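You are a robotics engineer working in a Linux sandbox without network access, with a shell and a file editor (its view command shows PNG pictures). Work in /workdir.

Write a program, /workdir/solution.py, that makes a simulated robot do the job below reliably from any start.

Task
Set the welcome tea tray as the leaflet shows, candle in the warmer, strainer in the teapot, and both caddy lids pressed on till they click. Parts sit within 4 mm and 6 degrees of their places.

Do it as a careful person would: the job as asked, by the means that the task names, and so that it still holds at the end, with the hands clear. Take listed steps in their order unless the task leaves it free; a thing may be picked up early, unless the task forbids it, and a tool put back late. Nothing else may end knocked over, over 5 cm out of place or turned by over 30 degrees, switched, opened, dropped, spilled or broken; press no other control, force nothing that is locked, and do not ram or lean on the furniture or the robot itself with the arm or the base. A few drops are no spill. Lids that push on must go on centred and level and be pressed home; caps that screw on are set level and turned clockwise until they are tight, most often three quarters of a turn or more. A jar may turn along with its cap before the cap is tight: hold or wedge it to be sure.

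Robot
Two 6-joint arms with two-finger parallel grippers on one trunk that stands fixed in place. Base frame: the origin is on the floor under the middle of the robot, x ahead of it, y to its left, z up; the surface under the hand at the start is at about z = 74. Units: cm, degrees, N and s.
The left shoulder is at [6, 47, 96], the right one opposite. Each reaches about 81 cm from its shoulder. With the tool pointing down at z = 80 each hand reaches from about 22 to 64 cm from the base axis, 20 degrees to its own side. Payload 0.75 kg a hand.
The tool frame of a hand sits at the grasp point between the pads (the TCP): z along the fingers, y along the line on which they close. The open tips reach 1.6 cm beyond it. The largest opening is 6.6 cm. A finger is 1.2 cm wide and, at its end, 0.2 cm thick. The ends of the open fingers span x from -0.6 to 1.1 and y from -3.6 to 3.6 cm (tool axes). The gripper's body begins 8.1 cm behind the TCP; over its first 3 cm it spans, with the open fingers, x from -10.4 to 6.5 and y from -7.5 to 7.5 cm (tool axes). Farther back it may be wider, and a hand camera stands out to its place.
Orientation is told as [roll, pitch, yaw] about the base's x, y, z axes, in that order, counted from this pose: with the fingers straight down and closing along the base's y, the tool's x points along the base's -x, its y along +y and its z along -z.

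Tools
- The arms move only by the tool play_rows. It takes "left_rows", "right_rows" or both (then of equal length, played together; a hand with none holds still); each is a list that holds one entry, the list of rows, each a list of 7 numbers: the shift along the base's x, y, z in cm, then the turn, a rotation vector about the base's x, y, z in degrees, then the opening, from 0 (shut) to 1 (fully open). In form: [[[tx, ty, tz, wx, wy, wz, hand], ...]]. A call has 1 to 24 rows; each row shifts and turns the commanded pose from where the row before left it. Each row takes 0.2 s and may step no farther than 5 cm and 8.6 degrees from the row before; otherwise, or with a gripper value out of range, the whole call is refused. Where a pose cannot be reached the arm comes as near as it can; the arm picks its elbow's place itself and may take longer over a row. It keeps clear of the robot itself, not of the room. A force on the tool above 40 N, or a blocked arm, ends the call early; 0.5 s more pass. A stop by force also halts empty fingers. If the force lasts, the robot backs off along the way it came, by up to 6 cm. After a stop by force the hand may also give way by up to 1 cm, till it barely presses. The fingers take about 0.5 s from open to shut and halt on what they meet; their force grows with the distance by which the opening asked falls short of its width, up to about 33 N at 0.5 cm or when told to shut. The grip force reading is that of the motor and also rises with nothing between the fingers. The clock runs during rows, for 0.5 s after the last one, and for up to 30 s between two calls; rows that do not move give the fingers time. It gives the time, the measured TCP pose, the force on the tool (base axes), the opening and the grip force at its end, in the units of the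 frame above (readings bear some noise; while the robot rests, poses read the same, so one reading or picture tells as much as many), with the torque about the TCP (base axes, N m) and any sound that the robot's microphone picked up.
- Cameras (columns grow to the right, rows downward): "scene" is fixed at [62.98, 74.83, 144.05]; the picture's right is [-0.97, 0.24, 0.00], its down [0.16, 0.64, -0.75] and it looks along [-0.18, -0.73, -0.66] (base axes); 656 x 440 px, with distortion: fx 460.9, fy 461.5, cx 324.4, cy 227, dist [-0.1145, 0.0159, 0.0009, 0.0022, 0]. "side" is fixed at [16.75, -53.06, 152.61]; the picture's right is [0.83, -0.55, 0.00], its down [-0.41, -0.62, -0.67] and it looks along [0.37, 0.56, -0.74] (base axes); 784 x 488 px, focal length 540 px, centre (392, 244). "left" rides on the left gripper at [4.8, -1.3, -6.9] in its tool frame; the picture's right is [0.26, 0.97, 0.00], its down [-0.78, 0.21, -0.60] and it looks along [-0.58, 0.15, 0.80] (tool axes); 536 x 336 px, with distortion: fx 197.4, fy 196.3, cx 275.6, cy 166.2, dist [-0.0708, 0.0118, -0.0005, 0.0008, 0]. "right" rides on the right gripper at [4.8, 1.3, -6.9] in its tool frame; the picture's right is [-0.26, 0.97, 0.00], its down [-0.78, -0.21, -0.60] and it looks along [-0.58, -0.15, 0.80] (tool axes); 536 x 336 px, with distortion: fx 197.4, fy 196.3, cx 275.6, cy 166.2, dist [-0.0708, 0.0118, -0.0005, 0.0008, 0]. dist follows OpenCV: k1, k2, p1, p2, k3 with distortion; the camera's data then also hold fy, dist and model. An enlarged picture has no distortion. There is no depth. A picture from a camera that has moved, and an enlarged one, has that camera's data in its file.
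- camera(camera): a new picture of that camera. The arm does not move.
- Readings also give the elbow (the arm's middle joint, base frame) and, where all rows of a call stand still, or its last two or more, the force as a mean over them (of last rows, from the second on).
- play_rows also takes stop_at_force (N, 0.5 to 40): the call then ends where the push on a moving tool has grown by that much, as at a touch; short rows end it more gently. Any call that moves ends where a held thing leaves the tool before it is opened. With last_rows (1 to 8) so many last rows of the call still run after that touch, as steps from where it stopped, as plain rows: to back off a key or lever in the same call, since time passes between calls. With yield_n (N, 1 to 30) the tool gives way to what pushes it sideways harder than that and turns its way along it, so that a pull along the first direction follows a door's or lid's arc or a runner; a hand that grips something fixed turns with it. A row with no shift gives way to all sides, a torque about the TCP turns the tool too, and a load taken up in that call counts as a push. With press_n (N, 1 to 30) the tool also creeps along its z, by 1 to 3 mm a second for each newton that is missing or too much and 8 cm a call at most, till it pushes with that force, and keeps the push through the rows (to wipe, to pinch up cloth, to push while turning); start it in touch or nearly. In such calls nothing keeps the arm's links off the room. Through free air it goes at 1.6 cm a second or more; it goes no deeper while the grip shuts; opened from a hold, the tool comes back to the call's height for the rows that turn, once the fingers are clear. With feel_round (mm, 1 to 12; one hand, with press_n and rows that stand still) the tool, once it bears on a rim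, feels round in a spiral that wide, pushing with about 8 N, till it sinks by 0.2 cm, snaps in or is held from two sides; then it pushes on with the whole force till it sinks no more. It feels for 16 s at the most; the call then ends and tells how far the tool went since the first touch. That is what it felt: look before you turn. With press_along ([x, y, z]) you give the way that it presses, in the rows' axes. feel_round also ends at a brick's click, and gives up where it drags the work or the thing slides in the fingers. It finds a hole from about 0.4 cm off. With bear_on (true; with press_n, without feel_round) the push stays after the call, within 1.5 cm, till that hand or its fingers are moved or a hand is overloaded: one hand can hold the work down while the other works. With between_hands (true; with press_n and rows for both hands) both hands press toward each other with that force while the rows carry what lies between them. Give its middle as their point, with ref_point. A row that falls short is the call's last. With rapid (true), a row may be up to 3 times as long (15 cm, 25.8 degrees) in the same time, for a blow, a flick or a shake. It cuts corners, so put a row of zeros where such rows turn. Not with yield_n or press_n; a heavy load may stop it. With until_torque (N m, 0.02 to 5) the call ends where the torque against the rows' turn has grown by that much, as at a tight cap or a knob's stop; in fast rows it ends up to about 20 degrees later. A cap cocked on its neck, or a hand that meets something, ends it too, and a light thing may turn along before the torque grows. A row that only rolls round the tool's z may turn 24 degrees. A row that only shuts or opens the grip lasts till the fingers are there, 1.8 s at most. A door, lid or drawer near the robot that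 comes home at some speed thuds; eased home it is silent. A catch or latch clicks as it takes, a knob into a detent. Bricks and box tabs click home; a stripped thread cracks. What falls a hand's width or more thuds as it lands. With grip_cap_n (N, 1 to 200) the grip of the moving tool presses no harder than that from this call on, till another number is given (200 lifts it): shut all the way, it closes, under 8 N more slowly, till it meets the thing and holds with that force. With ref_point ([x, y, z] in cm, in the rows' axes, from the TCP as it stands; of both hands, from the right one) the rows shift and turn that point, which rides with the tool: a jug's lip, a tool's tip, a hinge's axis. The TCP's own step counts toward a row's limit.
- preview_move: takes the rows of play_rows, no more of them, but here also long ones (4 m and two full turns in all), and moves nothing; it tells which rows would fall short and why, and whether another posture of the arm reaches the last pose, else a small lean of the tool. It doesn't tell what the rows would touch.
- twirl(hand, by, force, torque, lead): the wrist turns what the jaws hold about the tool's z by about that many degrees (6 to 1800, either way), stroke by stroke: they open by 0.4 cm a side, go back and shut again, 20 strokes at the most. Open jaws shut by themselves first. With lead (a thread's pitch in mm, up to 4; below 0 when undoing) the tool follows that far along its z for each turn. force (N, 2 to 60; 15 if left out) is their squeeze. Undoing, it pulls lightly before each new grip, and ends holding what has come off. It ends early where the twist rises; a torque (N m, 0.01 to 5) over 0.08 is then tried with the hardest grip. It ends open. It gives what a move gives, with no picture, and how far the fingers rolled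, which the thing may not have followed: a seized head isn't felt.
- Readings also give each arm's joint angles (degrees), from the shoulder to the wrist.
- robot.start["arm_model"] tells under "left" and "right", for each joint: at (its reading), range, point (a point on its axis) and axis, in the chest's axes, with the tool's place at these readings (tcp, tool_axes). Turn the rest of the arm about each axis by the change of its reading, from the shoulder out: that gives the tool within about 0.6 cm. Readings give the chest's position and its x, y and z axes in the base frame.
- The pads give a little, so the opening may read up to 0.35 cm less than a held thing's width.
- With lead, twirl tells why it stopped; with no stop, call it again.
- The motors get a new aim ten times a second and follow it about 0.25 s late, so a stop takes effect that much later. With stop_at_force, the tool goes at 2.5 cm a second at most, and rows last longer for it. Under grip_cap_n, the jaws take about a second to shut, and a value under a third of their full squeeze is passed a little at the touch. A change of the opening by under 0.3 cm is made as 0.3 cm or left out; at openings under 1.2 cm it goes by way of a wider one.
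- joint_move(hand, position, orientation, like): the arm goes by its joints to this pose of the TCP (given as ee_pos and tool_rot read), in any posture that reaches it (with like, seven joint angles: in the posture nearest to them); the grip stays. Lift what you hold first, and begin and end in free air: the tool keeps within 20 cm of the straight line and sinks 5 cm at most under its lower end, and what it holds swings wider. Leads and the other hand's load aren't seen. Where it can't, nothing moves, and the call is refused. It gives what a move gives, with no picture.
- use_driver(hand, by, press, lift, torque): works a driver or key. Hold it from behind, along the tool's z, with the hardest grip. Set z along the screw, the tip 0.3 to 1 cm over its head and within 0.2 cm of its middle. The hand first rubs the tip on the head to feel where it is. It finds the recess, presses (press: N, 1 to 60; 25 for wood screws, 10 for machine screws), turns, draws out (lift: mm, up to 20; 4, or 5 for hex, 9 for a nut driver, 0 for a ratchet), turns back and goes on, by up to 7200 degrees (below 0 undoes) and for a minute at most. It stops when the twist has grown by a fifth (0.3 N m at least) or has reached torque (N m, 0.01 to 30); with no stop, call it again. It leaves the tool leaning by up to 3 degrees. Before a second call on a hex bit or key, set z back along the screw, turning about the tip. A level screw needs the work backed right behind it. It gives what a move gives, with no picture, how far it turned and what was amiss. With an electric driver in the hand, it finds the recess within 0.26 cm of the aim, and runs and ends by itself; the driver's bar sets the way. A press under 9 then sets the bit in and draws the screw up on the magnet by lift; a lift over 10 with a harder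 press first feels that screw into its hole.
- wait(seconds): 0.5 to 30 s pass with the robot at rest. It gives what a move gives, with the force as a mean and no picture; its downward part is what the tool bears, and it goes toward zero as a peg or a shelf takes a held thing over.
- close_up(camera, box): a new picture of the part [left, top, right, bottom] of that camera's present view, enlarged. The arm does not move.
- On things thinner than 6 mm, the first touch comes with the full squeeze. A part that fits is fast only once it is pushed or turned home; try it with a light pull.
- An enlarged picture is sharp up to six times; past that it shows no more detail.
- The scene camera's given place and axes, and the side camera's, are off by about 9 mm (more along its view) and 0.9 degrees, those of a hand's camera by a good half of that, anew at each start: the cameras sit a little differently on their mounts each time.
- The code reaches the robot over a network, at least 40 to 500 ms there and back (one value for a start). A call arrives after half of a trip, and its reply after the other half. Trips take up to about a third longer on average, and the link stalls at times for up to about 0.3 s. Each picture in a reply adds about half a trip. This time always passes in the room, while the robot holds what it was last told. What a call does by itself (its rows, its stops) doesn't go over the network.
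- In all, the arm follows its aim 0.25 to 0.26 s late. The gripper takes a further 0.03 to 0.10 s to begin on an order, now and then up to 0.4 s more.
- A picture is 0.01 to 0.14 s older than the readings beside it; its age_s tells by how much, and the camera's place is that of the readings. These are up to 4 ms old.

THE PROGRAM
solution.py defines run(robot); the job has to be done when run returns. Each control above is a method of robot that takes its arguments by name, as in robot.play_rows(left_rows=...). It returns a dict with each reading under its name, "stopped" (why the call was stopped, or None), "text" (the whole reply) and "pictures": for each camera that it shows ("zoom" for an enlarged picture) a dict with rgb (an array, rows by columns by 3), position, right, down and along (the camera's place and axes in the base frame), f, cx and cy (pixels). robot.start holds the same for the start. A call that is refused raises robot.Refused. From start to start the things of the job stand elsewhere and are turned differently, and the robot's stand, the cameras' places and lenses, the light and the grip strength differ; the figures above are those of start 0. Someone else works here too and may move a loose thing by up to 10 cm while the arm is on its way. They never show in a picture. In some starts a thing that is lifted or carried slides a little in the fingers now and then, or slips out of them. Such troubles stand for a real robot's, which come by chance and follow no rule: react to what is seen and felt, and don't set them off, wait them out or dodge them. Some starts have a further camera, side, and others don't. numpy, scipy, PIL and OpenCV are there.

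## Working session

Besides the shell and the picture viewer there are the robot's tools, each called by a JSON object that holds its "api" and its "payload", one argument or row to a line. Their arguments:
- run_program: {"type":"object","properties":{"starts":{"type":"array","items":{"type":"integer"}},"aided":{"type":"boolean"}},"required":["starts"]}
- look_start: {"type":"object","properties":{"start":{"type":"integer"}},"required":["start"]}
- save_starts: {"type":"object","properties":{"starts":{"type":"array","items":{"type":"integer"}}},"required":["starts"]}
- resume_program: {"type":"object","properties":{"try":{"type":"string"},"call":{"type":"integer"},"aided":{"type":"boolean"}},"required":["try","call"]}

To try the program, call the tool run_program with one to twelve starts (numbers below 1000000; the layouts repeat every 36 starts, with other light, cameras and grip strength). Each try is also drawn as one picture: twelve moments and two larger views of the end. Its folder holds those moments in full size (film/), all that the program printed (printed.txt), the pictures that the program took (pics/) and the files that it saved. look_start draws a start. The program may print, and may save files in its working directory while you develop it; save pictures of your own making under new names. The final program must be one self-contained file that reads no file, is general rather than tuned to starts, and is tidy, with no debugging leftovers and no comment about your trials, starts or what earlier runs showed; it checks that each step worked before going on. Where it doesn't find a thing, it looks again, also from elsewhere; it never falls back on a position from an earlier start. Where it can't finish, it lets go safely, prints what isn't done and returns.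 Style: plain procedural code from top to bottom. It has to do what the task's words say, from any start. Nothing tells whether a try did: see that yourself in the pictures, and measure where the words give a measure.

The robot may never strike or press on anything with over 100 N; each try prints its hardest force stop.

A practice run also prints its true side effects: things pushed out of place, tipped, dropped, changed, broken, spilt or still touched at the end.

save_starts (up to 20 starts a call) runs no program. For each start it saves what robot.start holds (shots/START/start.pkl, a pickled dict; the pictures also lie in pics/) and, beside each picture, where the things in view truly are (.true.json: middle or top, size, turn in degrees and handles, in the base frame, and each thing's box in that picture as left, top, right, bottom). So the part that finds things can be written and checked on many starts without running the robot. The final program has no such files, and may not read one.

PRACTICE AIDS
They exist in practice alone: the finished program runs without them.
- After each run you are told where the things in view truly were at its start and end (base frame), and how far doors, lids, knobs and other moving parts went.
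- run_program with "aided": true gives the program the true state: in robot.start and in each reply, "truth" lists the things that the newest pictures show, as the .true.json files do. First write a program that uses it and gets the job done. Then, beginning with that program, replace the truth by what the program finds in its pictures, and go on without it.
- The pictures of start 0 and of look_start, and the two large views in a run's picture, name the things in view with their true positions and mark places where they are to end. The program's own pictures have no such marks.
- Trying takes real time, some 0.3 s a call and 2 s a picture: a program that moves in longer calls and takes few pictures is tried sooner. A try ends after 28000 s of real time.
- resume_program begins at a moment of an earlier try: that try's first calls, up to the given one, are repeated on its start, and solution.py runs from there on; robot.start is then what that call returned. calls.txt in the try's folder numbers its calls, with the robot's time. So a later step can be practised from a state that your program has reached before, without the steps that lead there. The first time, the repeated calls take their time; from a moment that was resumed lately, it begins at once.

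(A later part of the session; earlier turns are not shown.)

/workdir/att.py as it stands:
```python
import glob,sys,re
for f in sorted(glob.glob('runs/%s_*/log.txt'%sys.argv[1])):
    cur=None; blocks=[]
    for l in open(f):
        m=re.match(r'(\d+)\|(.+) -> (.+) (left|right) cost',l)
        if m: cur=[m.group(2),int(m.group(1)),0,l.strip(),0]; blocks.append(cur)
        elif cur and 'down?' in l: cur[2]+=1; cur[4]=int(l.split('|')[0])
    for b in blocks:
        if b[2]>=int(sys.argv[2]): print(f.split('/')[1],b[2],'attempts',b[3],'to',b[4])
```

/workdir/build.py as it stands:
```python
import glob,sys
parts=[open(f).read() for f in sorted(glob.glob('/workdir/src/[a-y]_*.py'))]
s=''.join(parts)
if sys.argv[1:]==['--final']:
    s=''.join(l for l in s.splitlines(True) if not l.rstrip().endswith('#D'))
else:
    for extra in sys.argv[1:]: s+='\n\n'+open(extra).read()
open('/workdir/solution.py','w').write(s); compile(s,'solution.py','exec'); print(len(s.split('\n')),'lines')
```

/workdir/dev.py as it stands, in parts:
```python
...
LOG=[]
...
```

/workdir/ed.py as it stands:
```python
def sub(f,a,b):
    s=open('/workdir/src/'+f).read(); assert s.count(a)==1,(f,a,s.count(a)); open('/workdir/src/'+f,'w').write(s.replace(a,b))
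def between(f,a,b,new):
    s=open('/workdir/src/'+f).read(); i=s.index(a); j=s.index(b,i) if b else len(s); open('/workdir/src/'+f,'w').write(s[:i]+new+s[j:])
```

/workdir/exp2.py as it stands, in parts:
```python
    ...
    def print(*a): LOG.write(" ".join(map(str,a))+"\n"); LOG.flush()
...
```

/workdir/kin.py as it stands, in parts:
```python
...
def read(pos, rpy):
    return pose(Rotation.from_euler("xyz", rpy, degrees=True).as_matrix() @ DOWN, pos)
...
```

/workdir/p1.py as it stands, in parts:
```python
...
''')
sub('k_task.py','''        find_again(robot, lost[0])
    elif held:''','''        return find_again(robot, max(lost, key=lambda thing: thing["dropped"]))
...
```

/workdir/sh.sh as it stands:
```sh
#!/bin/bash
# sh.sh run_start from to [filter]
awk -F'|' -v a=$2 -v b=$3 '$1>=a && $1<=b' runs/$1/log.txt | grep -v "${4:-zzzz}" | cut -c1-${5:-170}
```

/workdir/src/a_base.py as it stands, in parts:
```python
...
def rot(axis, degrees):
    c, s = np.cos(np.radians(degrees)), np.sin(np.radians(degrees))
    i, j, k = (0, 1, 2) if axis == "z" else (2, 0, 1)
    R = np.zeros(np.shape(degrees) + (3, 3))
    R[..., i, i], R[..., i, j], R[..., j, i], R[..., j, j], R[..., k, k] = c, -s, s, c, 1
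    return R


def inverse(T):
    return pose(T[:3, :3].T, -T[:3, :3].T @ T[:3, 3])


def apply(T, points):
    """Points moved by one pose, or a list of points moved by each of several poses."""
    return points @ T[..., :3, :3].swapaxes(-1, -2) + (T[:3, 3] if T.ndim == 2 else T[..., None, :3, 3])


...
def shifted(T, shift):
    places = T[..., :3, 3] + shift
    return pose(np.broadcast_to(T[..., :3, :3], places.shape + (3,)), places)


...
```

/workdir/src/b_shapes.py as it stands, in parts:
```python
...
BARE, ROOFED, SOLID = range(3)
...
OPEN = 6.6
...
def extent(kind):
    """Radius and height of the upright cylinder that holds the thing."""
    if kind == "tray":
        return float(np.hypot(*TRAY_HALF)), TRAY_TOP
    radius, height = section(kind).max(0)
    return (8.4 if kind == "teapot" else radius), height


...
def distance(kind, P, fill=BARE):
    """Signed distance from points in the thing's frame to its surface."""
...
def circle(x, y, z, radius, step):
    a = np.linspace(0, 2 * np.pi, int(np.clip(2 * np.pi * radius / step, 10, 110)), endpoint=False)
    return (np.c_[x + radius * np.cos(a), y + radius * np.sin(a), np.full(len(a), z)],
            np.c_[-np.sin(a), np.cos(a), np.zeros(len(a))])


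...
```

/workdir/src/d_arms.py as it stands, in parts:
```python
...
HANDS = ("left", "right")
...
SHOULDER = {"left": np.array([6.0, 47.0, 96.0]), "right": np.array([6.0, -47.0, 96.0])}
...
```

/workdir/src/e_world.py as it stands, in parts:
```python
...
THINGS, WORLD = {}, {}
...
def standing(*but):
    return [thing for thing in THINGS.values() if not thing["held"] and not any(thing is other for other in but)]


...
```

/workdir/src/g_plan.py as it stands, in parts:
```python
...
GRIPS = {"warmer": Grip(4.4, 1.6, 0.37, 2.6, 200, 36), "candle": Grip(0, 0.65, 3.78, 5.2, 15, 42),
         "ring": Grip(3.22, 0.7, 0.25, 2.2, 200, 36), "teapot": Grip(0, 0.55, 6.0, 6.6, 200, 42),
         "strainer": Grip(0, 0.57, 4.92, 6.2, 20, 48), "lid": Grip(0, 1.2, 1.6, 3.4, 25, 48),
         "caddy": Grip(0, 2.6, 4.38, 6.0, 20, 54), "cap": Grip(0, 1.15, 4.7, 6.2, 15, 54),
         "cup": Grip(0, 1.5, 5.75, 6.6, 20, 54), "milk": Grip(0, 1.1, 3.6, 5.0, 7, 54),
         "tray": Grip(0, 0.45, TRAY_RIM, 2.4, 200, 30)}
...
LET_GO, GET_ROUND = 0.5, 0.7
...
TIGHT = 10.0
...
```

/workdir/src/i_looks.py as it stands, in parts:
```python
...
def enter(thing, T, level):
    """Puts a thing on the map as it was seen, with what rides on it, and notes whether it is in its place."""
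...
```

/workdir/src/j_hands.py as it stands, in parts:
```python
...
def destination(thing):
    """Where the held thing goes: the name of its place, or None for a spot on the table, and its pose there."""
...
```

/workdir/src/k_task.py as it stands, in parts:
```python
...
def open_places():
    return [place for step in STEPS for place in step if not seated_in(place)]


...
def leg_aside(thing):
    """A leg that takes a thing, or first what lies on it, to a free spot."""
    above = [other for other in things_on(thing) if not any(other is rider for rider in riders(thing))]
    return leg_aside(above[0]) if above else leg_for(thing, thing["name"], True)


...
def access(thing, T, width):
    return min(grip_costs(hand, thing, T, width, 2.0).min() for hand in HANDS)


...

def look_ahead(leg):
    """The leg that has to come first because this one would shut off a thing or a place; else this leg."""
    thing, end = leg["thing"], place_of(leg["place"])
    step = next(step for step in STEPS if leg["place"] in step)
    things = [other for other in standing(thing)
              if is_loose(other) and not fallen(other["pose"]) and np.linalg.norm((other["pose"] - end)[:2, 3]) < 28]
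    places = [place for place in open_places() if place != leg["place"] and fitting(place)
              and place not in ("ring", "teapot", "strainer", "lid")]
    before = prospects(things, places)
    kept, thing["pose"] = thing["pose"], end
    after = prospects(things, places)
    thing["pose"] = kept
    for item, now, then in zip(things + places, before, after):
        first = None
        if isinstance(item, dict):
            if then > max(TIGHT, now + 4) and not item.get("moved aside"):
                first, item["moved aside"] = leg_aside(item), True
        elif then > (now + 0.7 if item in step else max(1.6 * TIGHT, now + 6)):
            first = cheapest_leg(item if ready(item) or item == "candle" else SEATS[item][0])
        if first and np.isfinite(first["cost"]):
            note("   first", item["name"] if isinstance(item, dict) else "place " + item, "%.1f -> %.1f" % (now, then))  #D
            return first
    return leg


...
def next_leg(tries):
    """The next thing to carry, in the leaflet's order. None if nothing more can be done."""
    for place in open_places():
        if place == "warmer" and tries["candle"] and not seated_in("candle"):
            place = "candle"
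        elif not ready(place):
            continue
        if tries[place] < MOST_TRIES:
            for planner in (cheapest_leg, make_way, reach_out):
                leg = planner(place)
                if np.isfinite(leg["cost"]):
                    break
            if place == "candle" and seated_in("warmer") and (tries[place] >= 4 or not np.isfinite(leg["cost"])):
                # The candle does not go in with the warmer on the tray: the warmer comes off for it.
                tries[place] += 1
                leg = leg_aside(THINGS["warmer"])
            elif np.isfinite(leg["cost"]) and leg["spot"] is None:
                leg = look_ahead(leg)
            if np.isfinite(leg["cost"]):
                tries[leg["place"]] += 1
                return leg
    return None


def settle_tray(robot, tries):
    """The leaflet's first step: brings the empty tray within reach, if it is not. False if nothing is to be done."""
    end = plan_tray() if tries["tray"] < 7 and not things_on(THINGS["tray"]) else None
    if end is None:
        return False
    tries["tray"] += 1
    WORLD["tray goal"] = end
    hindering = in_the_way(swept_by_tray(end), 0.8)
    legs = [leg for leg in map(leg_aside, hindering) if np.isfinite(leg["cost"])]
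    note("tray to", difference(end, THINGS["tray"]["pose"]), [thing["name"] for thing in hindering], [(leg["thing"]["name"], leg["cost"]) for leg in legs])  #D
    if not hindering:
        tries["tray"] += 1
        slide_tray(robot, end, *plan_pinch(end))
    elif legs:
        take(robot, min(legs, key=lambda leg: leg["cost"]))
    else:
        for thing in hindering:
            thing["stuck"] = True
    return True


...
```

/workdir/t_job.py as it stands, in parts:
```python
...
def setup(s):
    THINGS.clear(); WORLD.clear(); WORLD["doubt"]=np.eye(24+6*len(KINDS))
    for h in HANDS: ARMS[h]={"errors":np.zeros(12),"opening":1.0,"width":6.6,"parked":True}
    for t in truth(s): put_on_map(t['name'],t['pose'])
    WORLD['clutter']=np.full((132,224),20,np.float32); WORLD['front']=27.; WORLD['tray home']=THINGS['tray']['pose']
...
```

```bash
cd /workdir && sed -n 1,100p src/e_world.py && cat src/h_survey.py
```

```text
# ------------------------------------------------------------------ what is known about the table
# One Kalman filter holds both arms' errors and the poses of all things, so each picture of a hand's camera
# calibrates the arm and locates the things at once. A held thing is kept apart, as its pose in the tool.

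SLOTS = {"left": slice(0, 12), "right": slice(12, 24)}
SLOTS.update({name: slice(24 + 6 * k, 30 + 6 * k) for k, name in enumerate(KINDS)})
OFFSETS = np.array([1.2, 1.2, 2.0, 2.5, 3.0, 3.0])
SLACK = np.array([0.14, 0.14, 0.12, 0.3, 0.3, 0.3])
THINGS, WORLD = {}, {}


def spread(sideways, upward, tilt, turn):
    return np.diag(np.square([sideways, sideways, upward, tilt, tilt, turn]))


def forget(name, doubt):
    WORLD["doubt"][SLOTS[name]] = 0
    WORLD["doubt"][:, SLOTS[name]] = 0
    WORLD["doubt"][SLOTS[name], SLOTS[name]] = doubt


def loosen(thing, sideways, upward=0.0, tilt=0.0, turn=0.0):
    slot = SLOTS[thing["name"]]
    WORLD["doubt"][slot, slot] += spread(sideways, upward, tilt, turn if thing["kind"] in ("tray", "teapot") else 0)


def put_on_map(name, T, sideways=0.3, upward=0.01, tilt=0.05, beside=None):
    """Enters a thing with so much doubt; beside another thing, on top of the doubt about where that one is."""
    thing = THINGS.setdefault(name, dict(name=name, kind=KINDS[name], seat=None, clicked=False, centred=False))
    thing.update(pose=T, lost=False, held=False, dropped=False, askew=tilt > 1)
    forget(name, np.zeros((6, 6)))
    if beside not in (None, name):
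        own, other = (slice(SLOTS[each].start, SLOTS[each].start + 2) for each in (name, beside))
        WORLD["doubt"][own] = WORLD["doubt"][other]
        WORLD["doubt"][:, own] = WORLD["doubt"][:, other]
    turn = 15 * sideways if name in ("tray", "teapot") or fallen(T) else 0.01
    WORLD["doubt"][SLOTS[name], SLOTS[name]] += spread(sideways, upward, tilt, turn)
    return thing


def held_thing():
    return next((thing for thing in THINGS.values() if thing["held"]), None)


def standing(*but):
    return [thing for thing in THINGS.values() if not thing["held"] and not any(thing is other for other in but)]


def is_loose(thing):
    return thing["kind"] != "tray" and not thing["seat"]


def seated_in(place):
    return next((thing for thing in THINGS.values() if thing["seat"] == place), None)


def things_on(thing):
    return [other for other in THINGS.values() if other["seat"] and SEATS[other["seat"]][0] == thing["name"]]


def riders(thing):
    """What stays in or on a thing while it is carried: the candle, or a lid that has clicked."""
    return [other for other in things_on(thing) if other["kind"] == "candle" or other["clicked"]]


def seat_pose(place):
    """The pose in the tray's frame that the leaflet gives to this place."""
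    support, height, _ = SEATS[place]
    if support == "tray":
        return upright(*RECESSES[place][:2], height, HANDLE_TURN)
    return raised(seat_pose(support), height)


def place_of(place):
    """The pose that a thing has in this place, on its support as that stands or, if it is to move, will stand."""
    support, height, _ = SEATS[place]
    stays = support == "tray" or seated_in(support) or (seated_in(place) or place == "candle") and support in THINGS
    under = levelled(THINGS[support]["pose"]) if stays else place_of(support)
    x, y = RECESSES[place][:2] if place in RECESSES else (0, 0)
    return upright(*apply(under, np.array([x, y, height])), heading(THINGS["tray"]["pose"][:, 0]) + HANDLE_TURN)


def camera_pose(view, errors=None):
    return true_tool(view["hand"], view["q"], errors) @ ARMS[view["hand"]]["mount"]


def take_view(robot, hand):
    view = make_view(robot.camera(camera=hand)["pictures"][hand])
    view.update(hand=hand, tool=ARMS[hand]["read"])
    return view


def prepare(view):
    arm = ARMS[view["hand"]]
    view["q"] = joint_angles(view["hand"], view["read"] @ inverse(arm["read mount"]))
    view["pose"] = camera_pose(view)
    draw_fingers(view, arm["mount"], arm["width"])
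    return view


# ------------------------------------------------------------------ the first look round

# Where a hand looks from: bearing from its shoulder toward the middle, distance, height, tilt, turn.
PARKED = (0, 32, 102, -10, 0)
LOOKOUTS = [(16, 58, 98, 10, 30), (28, 60, 98, 15, -30), (44, 58, 98, 10, 10), (46, 40, 102, -15, -30),
            (30, 42, 100, -10, 50), (20, 33, 100, -15, 0)]
LAPS = [(0, 0, 0, 0, 0), (-6, -2, -1, 0, -25), (5, -4, -1, -5, 20)]


def lookout(hand, bearing, reach, height, tilt, turn):
    place = SHOULDER[hand] + rot("z", SIDE[hand] * bearing) @ (reach, 0, height - SHOULDER[hand][2])
    return tool_pose(place, SIDE[hand] * (bearing + turn), tilt)


def travel(robot, hand, goal, pace=1.0):
    """Takes a hand over all things to the goal, with the other hand out of its way."""
    for other in HANDS:
        if other != hand and not ARMS[other]["parked"]:
            park(robot, other)
    ARMS[hand]["parked"] = False
    if ARMS[hand]["astray"]:
        move(robot, hand, with_bent_elbow(hand, raised(true_tool(hand), np.arange(1, 5.0)), [ARMS[hand]["q"]]), 0.5)
        go_by_joints(robot, hand, arm_poses(hand, ARMS[hand]["aim"])[1])
    move(robot, hand, way_over(hand, goal), pace)


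def open_on_the_way(robot, hand, width=OPEN):
    """Sets the opening for the coming moves. First the hand rises, if the fingers have no room for it."""
    lifts = np.arange(0, 12.0)
    gaps = room(apply(raised(true_tool(hand), lifts), finger_points(width, 1.2)), standing()).min(1)
    if width > ARMS[hand]["width"] + 0.3 and gaps[0] < 1.0 < gaps.max():
        rise_by(robot, hand, lifts[np.argmax(gaps > 1.0)])
    ARMS[hand]["opening"] = width / OPEN


def park(robot, hand):
    open_on_the_way(robot, hand)
    move(robot, hand, way_over(hand, lookout(hand, *PARKED)))
    ARMS[hand]["parked"] = True


def walk_round(robot, lap):
    """Takes a picture from each lookout of both hands; each lap from other sides. The arms begin and end parked."""
    views = []
    for hand in HANDS:
        for numbers in np.vstack([np.add(LOOKOUTS, LAPS[lap % len(LAPS)]), PARKED]):
            move(robot, hand, [joint_angles(hand, lookout(hand, *numbers))])
            views.append(take_view(robot, hand))
    return views


def start_up(robot):
    for store in (THINGS, WORLD, SOUNDS):
        store.clear()
    WORLD["doubt"] = np.eye(24 + 6 * len(KINDS))
    for hand in HANDS:
        ARMS[hand] = {"errors": np.zeros(12), "opening": 1.0, "parked": True}
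    for hand in HANDS:
        go_by_joints(robot, hand, lookout(hand, *PARKED))


def calibrate(views):
    """Finds the tray and, from how it shows in the views, the errors of both arms. False if it does not show."""
    for hand in HANDS:
        own = [view for view in views if view["hand"] == hand]
        if not calibrate_mount(hand, own):
            return False
        learn_table_colour(hand, [prepare(view) for view in own])
    spotted = sorted(((spot_tray(view), view) for view in views), key=lambda pair: -pair[0][0])
    T = spotted[0][0][1]
    for tries in (4000, 1000):
        tray = put_on_map("tray", T, 2.0 if tries > 1000 else 0.5)
        for hand in HANDS:
            forget(hand, np.diag(np.r_[OFFSETS, SLACK] ** 2))
        good = {view["hand"] for (score, _), view in spotted if score > 0.25 and agreement(observe(view, tries)) > 0.5}
        T = tray["pose"]
    return len(good) == len(HANDS)


def map_things(views):
    """Finds the things that are not on the map yet, and refines everything with them."""
    for _ in range(2):
        missing = [name for name in KINDS if name not in THINGS]
        if missing:
            for name, guess in spot_things(views, missing).items():
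                put_on_map(name, guess["pose"])
            for view in views:
                observe(view)
    map_clutter(views)


def survey(robot):
    """Calibrates the arms and maps the table, with more laps if something does not show."""
    views = []
    for lap in range(len(LAPS)):
        new = walk_round(robot, lap)
        views += new
        if "clutter" in WORLD or calibrate(views):
            for view in new:
                prepare(view)
            map_things(views)
            WORLD["tray home"] = THINGS["tray"]["pose"]
            if len(THINGS) == len(KINDS):
                break
    for view in views: snapshot(view)  #D
    return "clutter" in WORLD
```

```bash
cd /workdir && export OMP_NUM_THREADS=1 OPENBLAS_NUM_THREADS=1 && python3 - <<'E'
import glob,re,numpy as np
num=lambda s:[float(x) for x in re.findall(r'-?\d+\.\d+',s)]
for f in sorted(glob.glob('runs/0[12]*/log.txt')):
    L=open(f).read().split('\n')
    for i,l in enumerate(L):
        if 'is not where it was' in l:
            M=L[i+1:i+25]; fi=[k for k,m in enumerate(M) if '|find' in m]
            if not fi: continue
            p=num(M[fi[0]])[:2]; rec=[]
            for m in M[fi[0]+1:]:
                if 'recognise' not in m and 'LOST' not in m and 'flip' not in m: break
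                if 'recognise level' in m: rec.append(num(m)[:3])
            if rec:
                b=max(rec); d=np.subtract(b[1:],p)
                print(f[5:17],l.split('the ')[1][:-20].ljust(12),np.round(p,0),'->',np.round(b[1:],0),'%.1f'%np.hypot(*d),b[0])
E
```

```text
014_start78/ cup 1        [ 58. -17.] -> [ 57. -27.] 9.9 0.79
014_start83/ ring         [52. 24.] -> [55. 32.] 8.4 0.52
014_start97/ candle       [31.  1.] -> [38. -0.] 7.3 0.73
015_start126 strainer     [38. 10.] -> [43. 13.] 6.5 0.58
015_start127 warmer       [ 46. -10.] -> [43. -9.] 3.1 0.77
015_start133 cup 2        [ 75. -32.] -> [ 80. -30.] 5.5 0.8
015_start140 warmer       [34.  8.] -> [34. 15.] 7.0 0.7
015_start141 warmer       [33. 20.] -> [39. 19.] 5.6 0.78
016_start1/l strainer     [33. 13.] -> [37.  4.] 9.5 0.79
017_start2/l milk 1       [ 53. -31.] -> [ 53. -32.] 0.1 0.66
017_start2/l milk 1       [ 53. -32.] -> [ 53. -31.] 0.0 0.66
017_start2/l milk 1       [ 53. -31.] -> [ 53. -31.] 0.0 0.7
017_start2/l milk 1       [ 53. -31.] -> [ 53. -31.] 0.0 0.66
017_start2/l milk 1       [ 53. -31.] -> [ 53. -31.] 0.1 0.76
017_start2/l milk 1       [ 53. -31.] -> [ 53. -31.] 0.1 0.69
017_start2/l milk 1       [ 30. -14.] -> [32. -4.] 10.6 0.53
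017_start4/l cap 1        [ 39. -39.] -> [ 42. -34.] 5.6 0.83
018_start154 warmer       [32. 39.] -> [33. 32.] 7.8 0.77
018_start159 red          [ 36. -11.] -> [ 41. -15.] 6.2 0.81
018_start161 strainer     [35. 19.] -> [34. 14.] 5.8 0.68
018_start165 teapot       [59. 27.] -> [65. 32.] 7.4 0.76
018_start167 lid          [33.  1.] -> [40. -2.] 7.8 0.69
018_start170 ring         [47. 28.] -> [40. 23.] 8.8 0.83
018_start178 teapot       [60. 26.] -> [54. 30.] 6.8 0.67
019_start189 cap 2        [ 42. -23.] -> [ 51. -27.] 9.5 0.82
019_start205 warmer       [34. 18.] -> [34. 25.] 6.7 0.67
021_start216 warmer       [37. 33.] -> [41. 27.] 6.8 0.78
021_start218 strainer     [35.  9.] -> [30. 13.] 6.3 0.66
021_start232 cap 2        [ 34. -23.] -> [ 40. -21.] 6.1 0.82
021_start236 warmer       [35. 28.] -> [32. 23.] 6.6 0.79
022_start263 cap 1        [ 54. -26.] -> [ 59. -24.] 5.9 0.77
022_start267 red caddy    [ 36. -11.] -> [ 32. -19.] 8.9 0.82
022_start278 ring         [47. 27.] -> [40. 31.] 7.8 0.82
023_start300 strainer     [35. -4.] -> [32.  3.] 7.5 0.67
024_start297 teapot       [61. 37.] -> [57. 41.] 5.0 0.69
024_start325 teapot       [61. 30.] -> [69. 28.] 8.1 0.67
024_start336 warmer       [33. 15.] -> [38. 10.] 6.4 0.71
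024_start354 warmer       [38. 13.] -> [40.  5.] 8.0 0.77
026_start403 lid          [35. -4.] -> [33.  3.] 7.9 0.7
026_start410 lid          [32.  9.] -> [35. 15.] 6.7 0.76
026_start417 red caddy    [ 75. -32.] -> [ 68. -34.] 7.5 0.68
026_start421 milk 1       [ 52. -24.] -> [ 44. -27.] 8.2 0.66
```

```bash
cd /workdir && export OMP_NUM_THREADS=1 OPENBLAS_NUM_THREADS=1 && python3 - <<'E'
from ed import sub
sub('k_task.py','''            if then > max(TIGHT, now + 4) and not item.get("moved aside"):
                first, item["moved aside"] = leg_aside(item), True
''','''            if then > max(TIGHT, now + 4) and tries["aside", item["name"]] < 4:
                tries["aside", item["name"]] += 1
                first = leg_aside(item)
''')
sub('k_task.py','def look_ahead(leg):','def look_ahead(leg, tries):')
sub('k_task.py','leg = look_ahead(leg)','leg = look_ahead(leg, tries)')
E
cat > t_dist.py <<'E'
# how often a thing that is moved by 5-10 cm just before it is taken cannot be had any more
from t_job import *
import copy
rng=np.random.default_rng(1)
def go(s):
    setup(s); tries=collections.Counter(); n=0; bad=[]
    for _ in range(40):
        got=[]
        def slide(robot,end,hand,grip): THINGS['tray']['pose']=end
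        dev.take=lambda robot,leg: got.append(leg); dev.slide_tray=slide
        if settle_tray(None,tries):
            if not got: continue
            leg=got[0]
        else: leg=next_leg(tries)
        if leg is None: break
        t=leg['thing']; T0=t['pose']
        if not t.get('touched'):
            for _ in range(8):
                d=rot('z',rng.uniform(0,360))@(rng.uniform(5,10),0,0); T=shifted(T0,d)
                ring=apply(T,circle(0,0,0.8,(4.8 if t['kind']=='teapot' else extent(t['kind'])[0])+0.5,0.5)[0]); ring=np.vstack([ring,T[:3,3]+(0,0,.8)])
                if T[0,3]<28 or min(distance(o['kind'],apply(inverse(o['pose']),ring),SOLID).min() for o in standing(t))<0: continue
                if min(np.linalg.norm(T[:2,3]-SHOULDER[h][:2]) for h in HANDS)>75: continue
                t['pose']=T; n+=1
                if not np.isfinite(access(t,T,min(GRIPS[t['kind']].width+GET_ROUND,OPEN))):
                    ok=[p.__name__ for p in (cheapest_leg,make_way,reach_out) if np.isfinite(p(leg['place'])['cost'])]
                    if not ok:
                        hid=[o for o in THINGS.values() if o['seat'] in('teapot','strainer','lid')]
                        for o in hid: o['held']=True
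                        a=access(t,T,min(GRIPS[t['kind']].width+GET_ROUND,OPEN))
                        for o in hid: o['held']=False
                        bad.append('%s %s %s'%(t['name'],T[:2,3].round(),'STACK' if np.isfinite(a) else 'other'))
                t['pose']=T0
        t['touched']=True
        t.update(rule=leg['rule'],grip=inverse(leg['grip']),held=True,hand=leg['hand'],seat=None,goal=leg['place'],spot=leg['spot'],stalls=0)
        place,end=destination(t); t.update(held=False,seat=place,pose=end); enter(t,end,True)
    print(s,n,bad,open_places(),flush=True)
for s in map(int,sys.argv[1:]): go(s)
E
(timeout 570 python3 t_dist.py $(seq 0 2 34) > o1.txt 2>&1 &) ; timeout 570 python3 t_dist.py $(seq 1 2 35) > o2.txt 2>&1; sleep 5; cat o1.txt o2.txt | cut -c1-250
```

```text
0 74 [] []
2 70 [] []
4 74 [] []
6 68 [] []
8 72 [] []
10 65 [] []
12 67 ['teapot [69.  7.] other'] []
14 61 [] []
16 74 [] []
18 82 [] []
20 66 [] []
22 71 [] []
24 67 [] []
26 70 [] []
28 77 [] []
30 74 [] []
32 64 [] []
34 63 [] []
1 65 ['green caddy [66.  3.] STACK'] []
3 74 [] []
5 76 [] []
7 72 [] []
9 75 [] []
11 75 [] []
13 64 [] []
15 77 [] []
17 75 [] []
19 81 [] []
21 73 [] []
23 72 [] []
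25 75 [] []
27 66 [] []
29 79 [] []
31 66 [] []
33 73 ['candle [64. -0.] other'] []
35 74 [] []
```

```bash
cd /workdir && export OMP_NUM_THREADS=1 OPENBLAS_NUM_THREADS=1 && python3 - <<'E'
from ed import sub
sub('k_task.py','tries["tray"] < 7 and','tries["tray"] < 12 and')
E
cat > t_fail.py <<'E'
# the planner alone, with every leg failing at first
from t_job import *
def go(s):
    setup(s); LOG.clear(); tries=collections.Counter(); failed=collections.Counter(); out=[]
    for _ in range(120):
        got=[]
        def slide(robot,end,hand,grip):
            failed['tray']+=1
            if failed['tray']>2: THINGS['tray']['pose']=end; out.append('slide')
        dev.take=lambda robot,leg: got.append(leg); dev.slide_tray=slide
        if settle_tray(None,tries):
            if not got: continue
            leg=got[0]
        else: leg=next_leg(tries)
        if leg is None: break
        t=leg['thing']; key=t['name'],leg['spot'] is None; failed[key]+=1
        if failed[key]<=(2 if leg['spot'] is not None else 0): continue
        t.update(rule=leg['rule'],grip=inverse(leg['grip']),held=True,hand=leg['hand'],seat=None,goal=leg['place'],spot=leg['spot'],stalls=0)
        place,end=destination(t); t.update(held=False,seat=place,pose=end); enter(t,end,True)
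        if not place: out.append(t['name']+'~')
    print(s,out,'tray tries',tries['tray'],'OPEN' if open_places() else '',open_places() or '',flush=True)
for s in map(int,sys.argv[1:]): go(s)
E
(timeout 570 python3 t_fail.py $(seq 0 2 34) > o1.txt 2>&1 &) ; timeout 570 python3 t_fail.py $(seq 1 2 35) > o2.txt 2>&1; sleep 20; cat o1.txt o2.txt | cut -c1-250
```

```text
0 ['lid~', 'milk 1~', 'milk 2~'] tray tries 0  
2 [] tray tries 0  
4 [] tray tries 0  
6 ['milk 2~', 'milk 1~'] tray tries 0  
8 [] tray tries 0  
10 ['red caddy~', 'milk 2~'] tray tries 0  
12 ['slide', 'candle~', 'teapot~'] tray tries 6  
14 [] tray tries 0  
16 [] tray tries 0  
18 ['slide', 'teapot~', 'green caddy~', 'milk 1~'] tray tries 6  
20 [] tray tries 0  
22 ['slide', 'milk 2~'] tray tries 6  
24 [] tray tries 0  
26 [] tray tries 0  
28 ['candle~', 'strainer~', 'slide', 'teapot~'] tray tries 12  
30 ['teapot~', 'slide', 'candle~', 'lid~'] tray tries 9  
32 ['red caddy~', 'slide', 'candle~', 'teapot~'] tray tries 9  
34 [] tray tries 0  
1 ['milk 2~'] tray tries 0  
3 [] tray tries 0  
5 ['milk 2~', 'cap 1~'] tray tries 0  
7 [] tray tries 0  
9 [] tray tries 0  
11 ['slide'] tray tries 6  
13 [] tray tries 0  
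15 ['milk 1~'] tray tries 0  
17 ['teapot~'] tray tries 0  
19 ['strainer~', 'slide', 'green caddy~', 'red caddy~', 'cup 2~', 'cup 1~'] tray tries 9  
21 ['slide', 'lid~'] tray tries 6  
23 ['milk 2~'] tray tries 0  
25 ['slide'] tray tries 6  
27 ['slide'] tray tries 6  
29 ['milk 1~'] tray tries 0  
31 ['candle~', 'milk 2~', 'milk 1~'] tray tries 0  
33 ['candle~', 'teapot~'] tray tries 0  
35 ['slide', 'candle~', 'cup 2~'] tray tries 6  
```

```bash
cd /workdir && export OMP_NUM_THREADS=1 OPENBLAS_NUM_THREADS=1 && cat > e026.txt <<'E'
396 55.1 6.9 -85 58.1 15.1 58.1 15.1 57.6 14.8 -145 57.9 15.2 57.9 15.3 50.7 -3.3 50.0 4.5 48.4 11.6 48.1 17.2 60.2 4.3 60.9 -2.7
403 50.7 1.1 -86 53.9 9.3 54.0 9.3 53.6 9.1 -144 54.0 9.3 53.9 9.4 45.6 -1.2 46.1 -9.0 44.1 6.0 43.9 11.5 55.8 -1.6 56.3 -8.5
410 48.8 2.4 -92 52.7 10.3 52.8 10.3 52.3 10.0 -149 52.7 10.2 52.7 10.2 43.3 -7.3 43.6 0.5 42.8 7.7 43.0 13.3 53.7 -0.8 53.5 -7.8
412 49.0 0.9 -88 52.3 9.0 52.3 9.0 51.9 8.7 -147 52.3 9.0 52.3 9.1 43.9 -1.3 44.2 -9.1 42.4 11.3 42.6 5.9 54.1 -1.9 54.4 -8.9
414 56.6 5.4 -82 59.0 13.7 59.0 13.8 58.7 13.4 -142 59.3 13.7 59.2 13.6 51.7 2.7 52.7 -5.1 49.7 9.6 49.1 15.2 62.0 3.1 62.8 -3.9
416 51.0 0.9 -98 55.7 8.2 55.7 8.2 55.2 8.1 -160 55.6 8.4 55.7 8.4 44.4 -8.1 45.5 -0.4 45.6 7.0 46.4 12.4 55.5 -2.9 54.5 -9.7
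417 54.2 1.4 -91 58.0 9.3 58.0 9.2 57.6 8.9 -155 58.1 9.2 58.0 9.2 48.9 -0.5 48.8 -8.3 48.0 6.7 48.3 12.3 59.1 -1.7 59.0 -8.6
420 54.2 1.6 -90 57.7 9.5 57.8 9.4 57.4 9.1 -151 57.9 9.5 57.9 9.5 48.9 -8.2 49.0 -0.4 47.9 6.9 48.0 12.4 59.1 -1.5 59.2 -8.4
421 51.5 -2.8 -86 54.6 5.5 54.6 5.5 54.0 5.2 -145 54.4 5.4 54.3 5.5 46.5 -5.2 47.0 -12.9 45.0 1.9 44.6 7.6 56.7 -5.5 57.2 -12.4
422 50.7 0.9 -87 53.9 8.9 53.9 9.0 53.4 8.8 -147 53.8 8.9 53.7 9.0 46.0 -9.2 45.6 -1.4 44.0 11.3 44.3 5.8 55.9 -1.9 56.2 -8.9
423 52.0 -1.3 -86 55.0 6.9 54.9 6.9 54.6 6.7 -147 55.1 6.9 55.1 6.8 47.6 -11.5 47.0 -3.7 45.4 3.4 45.0 9.0 57.2 -4.0 57.8 -10.9
E
python3 ends3.py e026.txt; python3 att.py 026 3; grep -H "TROUBLE\|LOST" runs/026_*/log.txt | cut -c6-110; ./sh.sh 026_start417 0 999 | grep -A14 "teapot -> " | cut -c1-140 | tail -22;  grep "teapot 0" runs/026_*/log.txt
```

```text
396 warm 0.07 ring 0.07 teap 0.09 stra 0.17 lid 0.21 cupA 0.03 cupB 0.07 milk 0.11 milk 0.03 gree 0.12 red 0.04 | max 0.21 turn +0.5
403 warm 0.10 ring 0.20 teap 0.22 stra 0.20 lid 0.13 cupA 0.03 cupB 0.01 milk 0.13 milk 0.05 gree 0.07 red 0.08 | max 0.22 turn +2.5
410 warm 0.06 ring 0.16 teap 0.09 stra 0.10 lid 0.10 cupA 0.06 cupB 0.08 milk 0.09 milk 0.11 gree 0.05 red 0.05 | max 0.16 turn +2.8
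412 warm 0.04 ring 0.04 teap 0.08 stra 0.04 lid 0.07 cupA 0.02 cupB 0.00 milk 0.15 milk 0.05 gree 0.02 red 0.01 | max 0.15 turn +0.7
414 warm 0.15 ring 0.10 teap 0.10 stra 0.23 lid 0.23 cupA 0.03 cupB 0.11 milk 0.14 milk 0.12 gree 0.04 red 0.11 | max 0.23 turn +0.3
416 warm 0.10 ring 0.10 teap 0.05 stra 0.16 lid 0.10 cupA 0.07 cupB 0.10 milk 0.06 milk 0.09 gree 0.11 red 0.02 | max 0.16 turn -1.7
417 warm 0.05 ring 0.13 teap 0.23 stra 0.19 lid 0.13 cupA 0.06 cupB 0.01 milk 0.11 milk 0.08 gree 0.04 red 0.10 | max 0.23 turn -3.8
420 warm 0.15 ring 0.19 teap 0.25 stra 0.12 lid 0.12 cupA 0.08 cupB 0.01 milk 0.14 milk 0.03 gree 0.13 red 0.03 | max 0.25 turn -0.8
421 warm 0.09 ring 0.09 teap 0.15 stra 0.15 lid 0.26 cupA 0.07 cupB 0.04 milk 0.08 milk 0.05 gree 0.05 red 0.05 | max 0.26 turn +1.1
422 warm 0.17 ring 0.07 teap 0.09 stra 0.20 lid 0.22 cupA 0.06 cupB 0.05 milk 0.09 milk 0.05 gree 0.08 red 0.06 | max 0.22 turn +0.2
423 warm 0.06 ring 0.09 teap 0.05 stra 0.14 lid 0.20 cupA 0.04 cupB 0.03 milk 0.02 milk 0.01 gree 0.09 red 0.05 | max 0.20 turn -1.4
026_start406 5 attempts 162|green caddy -> green caddy right cost 6.0 tilt 54 spot False to 204
026_start410 3 attempts 30|warmer -> warmer left cost 1.4 tilt 3 spot False to 60
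026_start412 4 attempts 30|warmer -> warmer left cost 1.5 tilt 3 spot False to 62
026_start412 3 attempts 354|milk 1 -> milk 2 right cost 3.8 tilt 27 spot False to 387
026_start420 4 attempts 30|warmer -> warmer left cost 2.2 tilt 12 spot False to 67
026_start421 3 attempts 46|warmer -> warmer left cost 1.9 tilt 12 spot False to 78
026_start421 3 attempts 233|cap 1 -> cap 1 right cost 3.3 tilt 24 spot False to 265
026_start421 5 attempts 354|milk 1 -> milk 1 right cost 4.1 tilt 27 spot False to 400
026_start422 3 attempts 49|candle -> candle left cost 3.7 tilt 9 spot False to 75
026_start422 5 attempts 78|ring -> ring left cost 2.1 tilt 12 spot False to 124
026_start423 4 attempts 263|cap 1 -> cap 1 right cost 3.5 tilt 27 spot False to 303
026_start403/log.txt:165|   LOST lid 0.07 132
026_start403/log.txt:165|TROUBLE the lid is not where it was
026_start406/log.txt:94|TROUBLE the hand does not get at the red caddy
026_start410/log.txt:155|   LOST lid 0.07 144
026_start410/log.txt:155|TROUBLE the lid is not where it was
026_start417/log.txt:231|   LOST red caddy 0.09 86
026_start417/log.txt:231|TROUBLE the red caddy is not where it was
026_start417/log.txt:244|TROUBLE the right arm was stopped in row 8 (right hand): the held thing left the
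026_start420/log.txt:319|TROUBLE the right arm was stopped in row 7 (right hand): the held thing left the
026_start421/log.txt:351|   LOST milk 1 0.04 96
026_start421/log.txt:351|TROUBLE the milk 1 is not where it was
026_start422/log.txt:208|TROUBLE the right arm was stopped in row 6 (right hand): the held thing left the
114|teapot -> teapot left cost 4.0 tilt 30 spot False
116|   locate 0.83 [-0.00 -0.00  0.00 -0.03 -0.01  0.11]
122|   locate 0.81 [-0.00 -0.00  0.00 -0.04 -0.01  0.35]
123|   grip miss [0.09 0.06 0.13] width 5.96
124|  set down teapot teapot [57.96  8.87 79.15] lean 0
127|   in hand 0.70 [ 0.10  0.01  0.00 -0.07 -0.18 -0.32]
129|   in hand 0.70 [-0.01 -0.01  0.00  0.12 -0.08  0.05]
131|   lower from [-0.03  0.07  1.50] to -0.15 left [ 0.49 -0.01  0.94]
132|   in hand 0.66 [ 0.33  0.01 -0.21 -1.23  3.06 -1.98]
132|   down? [0.03 0.01 0.93] highest 1.04 lean 2.1
135|   lower from [-0.11  0.31  0.33] to -0.15 left [0.10 0.23 0.10]
136|   in hand 0.66 [ 0.04 -0.00 -0.04 -0.16  0.40 -0.23]
136|   down? [-0.05  0.29  0.12] highest 0.18 lean 1.1
137|   sprang [-0.11 -0.24 -0.01] 5
140|   let go level 0.78 [0.03 0.21 0.06] askew 0.78 [0.02 0.23 0.07] lean 0.1 turn -3.5
runs/026_start396/log.txt:432|   teapot 0.59 [-0.04  0.03  0.01  0.01 -0.28  0.98]
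runs/026_start403/log.txt:391|   teapot 0.59 [ 0.23  0.03 -0.01 -0.03 -0.09  2.04]
runs/026_start406/log.txt:357|   teapot 0.61 [ 0.07  0.01  0.01  0.17 -0.08  0.63]
runs/026_start410/log.txt:376|   teapot 0.67 [ 0.13  0.02  0.01  0.16 -0.19  3.11]
runs/026_start412/log.txt:396|   teapot 0.69 [ 0.15  0.06  0.01  0.16 -0.10  1.57]
runs/026_start414/log.txt:409|   teapot 0.64 [ 0.11  0.10  0.01  0.09 -0.11  1.70]
runs/026_start416/log.txt:383|   teapot 0.73 [ 0.14  0.02  0.00  0.09  0.04 10.05]
runs/026_start416/log.txt:503|   teapot 0.68 [-0.00  0.03  0.03 -0.08  0.03 -1.18]
runs/026_start417/log.txt:461|   teapot 0.58 [ 0.13 -0.08  0.05  0.11 -0.27 -3.18]
runs/026_start420/log.txt:368|   teapot 0.68 [ 0.15 -0.02  0.02  0.07 -0.12 -0.29]
runs/026_start421/log.txt:430|   teapot 0.55 [-0.01 -0.01  0.02  0.03  0.05 -0.24]
runs/026_start422/log.txt:402|   teapot 0.64 [ 0.03  0.15 -0.00  0.37  0.11  0.05]
runs/026_start423/log.txt:443|   teapot 0.53 [ 0.18  0.10  0.01  0.28 -0.06 -1.58]
```

```bash
cd /workdir && ls && ls src && python3 build.py --final && python3 lint.py | grep -v shadows; awk 'length>120' solution.py; grep -nE "note\(|snapshot\(|DEV|open\(|pickle|#D" solution.py; wc -l solution.py
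```

```text
an4.py
an4b.py
an5.py
an5b.py
an6.py
an7.py
an8.py
att.py
bias.py
build.py
carry.py
dev.py
devtail.py
e018.txt
e021.txt
e024.txt
e025.txt
e026.txt
e1.py
e2.py
e3.py
e4.py
ed.py
ends.py
ends2.py
ends3.py
ends4.py
exp1.py
exp2.py
exp3.py
exp4.py
exp5.py
exp6.py
fitprof.py
geo_fit.py
kin.py
lay.py
lg.py
lint.py
mont.py
mounts.pkl
mounts_out.pkl
moved.py
o1.txt
o2.txt
old
p1.py
pics
runs
sh.sh
shots
solution.py
src
start0
stats.py
stiff.npy
t_19.py
t_191.py
t_199.py
t_229.py
t_278.py
t_dist.py
t_fail.py
t_fall.py
t_fall2.py
t_flip.py
t_fp.py
t_job.py
t_low.py
t_mock.py
t_mount.py
t_mount2.py
t_mount3.py
t_mount4.py
t_mount5.py
t_plan.py
t_plan2.py
t_rec.py
t_recess.py
t_survey.py
t_tray.py
x_low.py
x_tip.py
a_base.py
b_shapes.py
c_edges.py
d_arms.py
e_world.py
f_find.py
g_plan.py
h_survey.py
i_looks.py
j_hands.py
k_task.py
2346 lines
unused globals ['run']
circle_spots default never overridden cell
spot_fallen default never overridden cell
spacing 23
spacing 1880
2345 solution.py
```

```bash
cd /workdir && cat sh.sh; ls runs 2>/dev/null | tail -30; ls -d */ | head -50
```

```text
#!/bin/bash
# sh.sh run_start from to [filter]
awk -F'|' -v a=$2 -v b=$3 '$1>=a && $1<=b' runs/$1/log.txt | grep -v "${4:-zzzz}" | cut -c1-${5:-170}
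024_start336
024_start339
024_start343
024_start346
024_start352
024_start354
025_start362
025_start364
025_start365
025_start369
025_start371
025_start373
025_start377
025_start379
025_start383
025_start388
025_start390
025_start393
026_start396
026_start403
026_start406
026_start410
026_start412
026_start414
026_start416
026_start417
026_start420
026_start421
026_start422
026_start423
old/
pics/
runs/
shots/
src/
start0/
```

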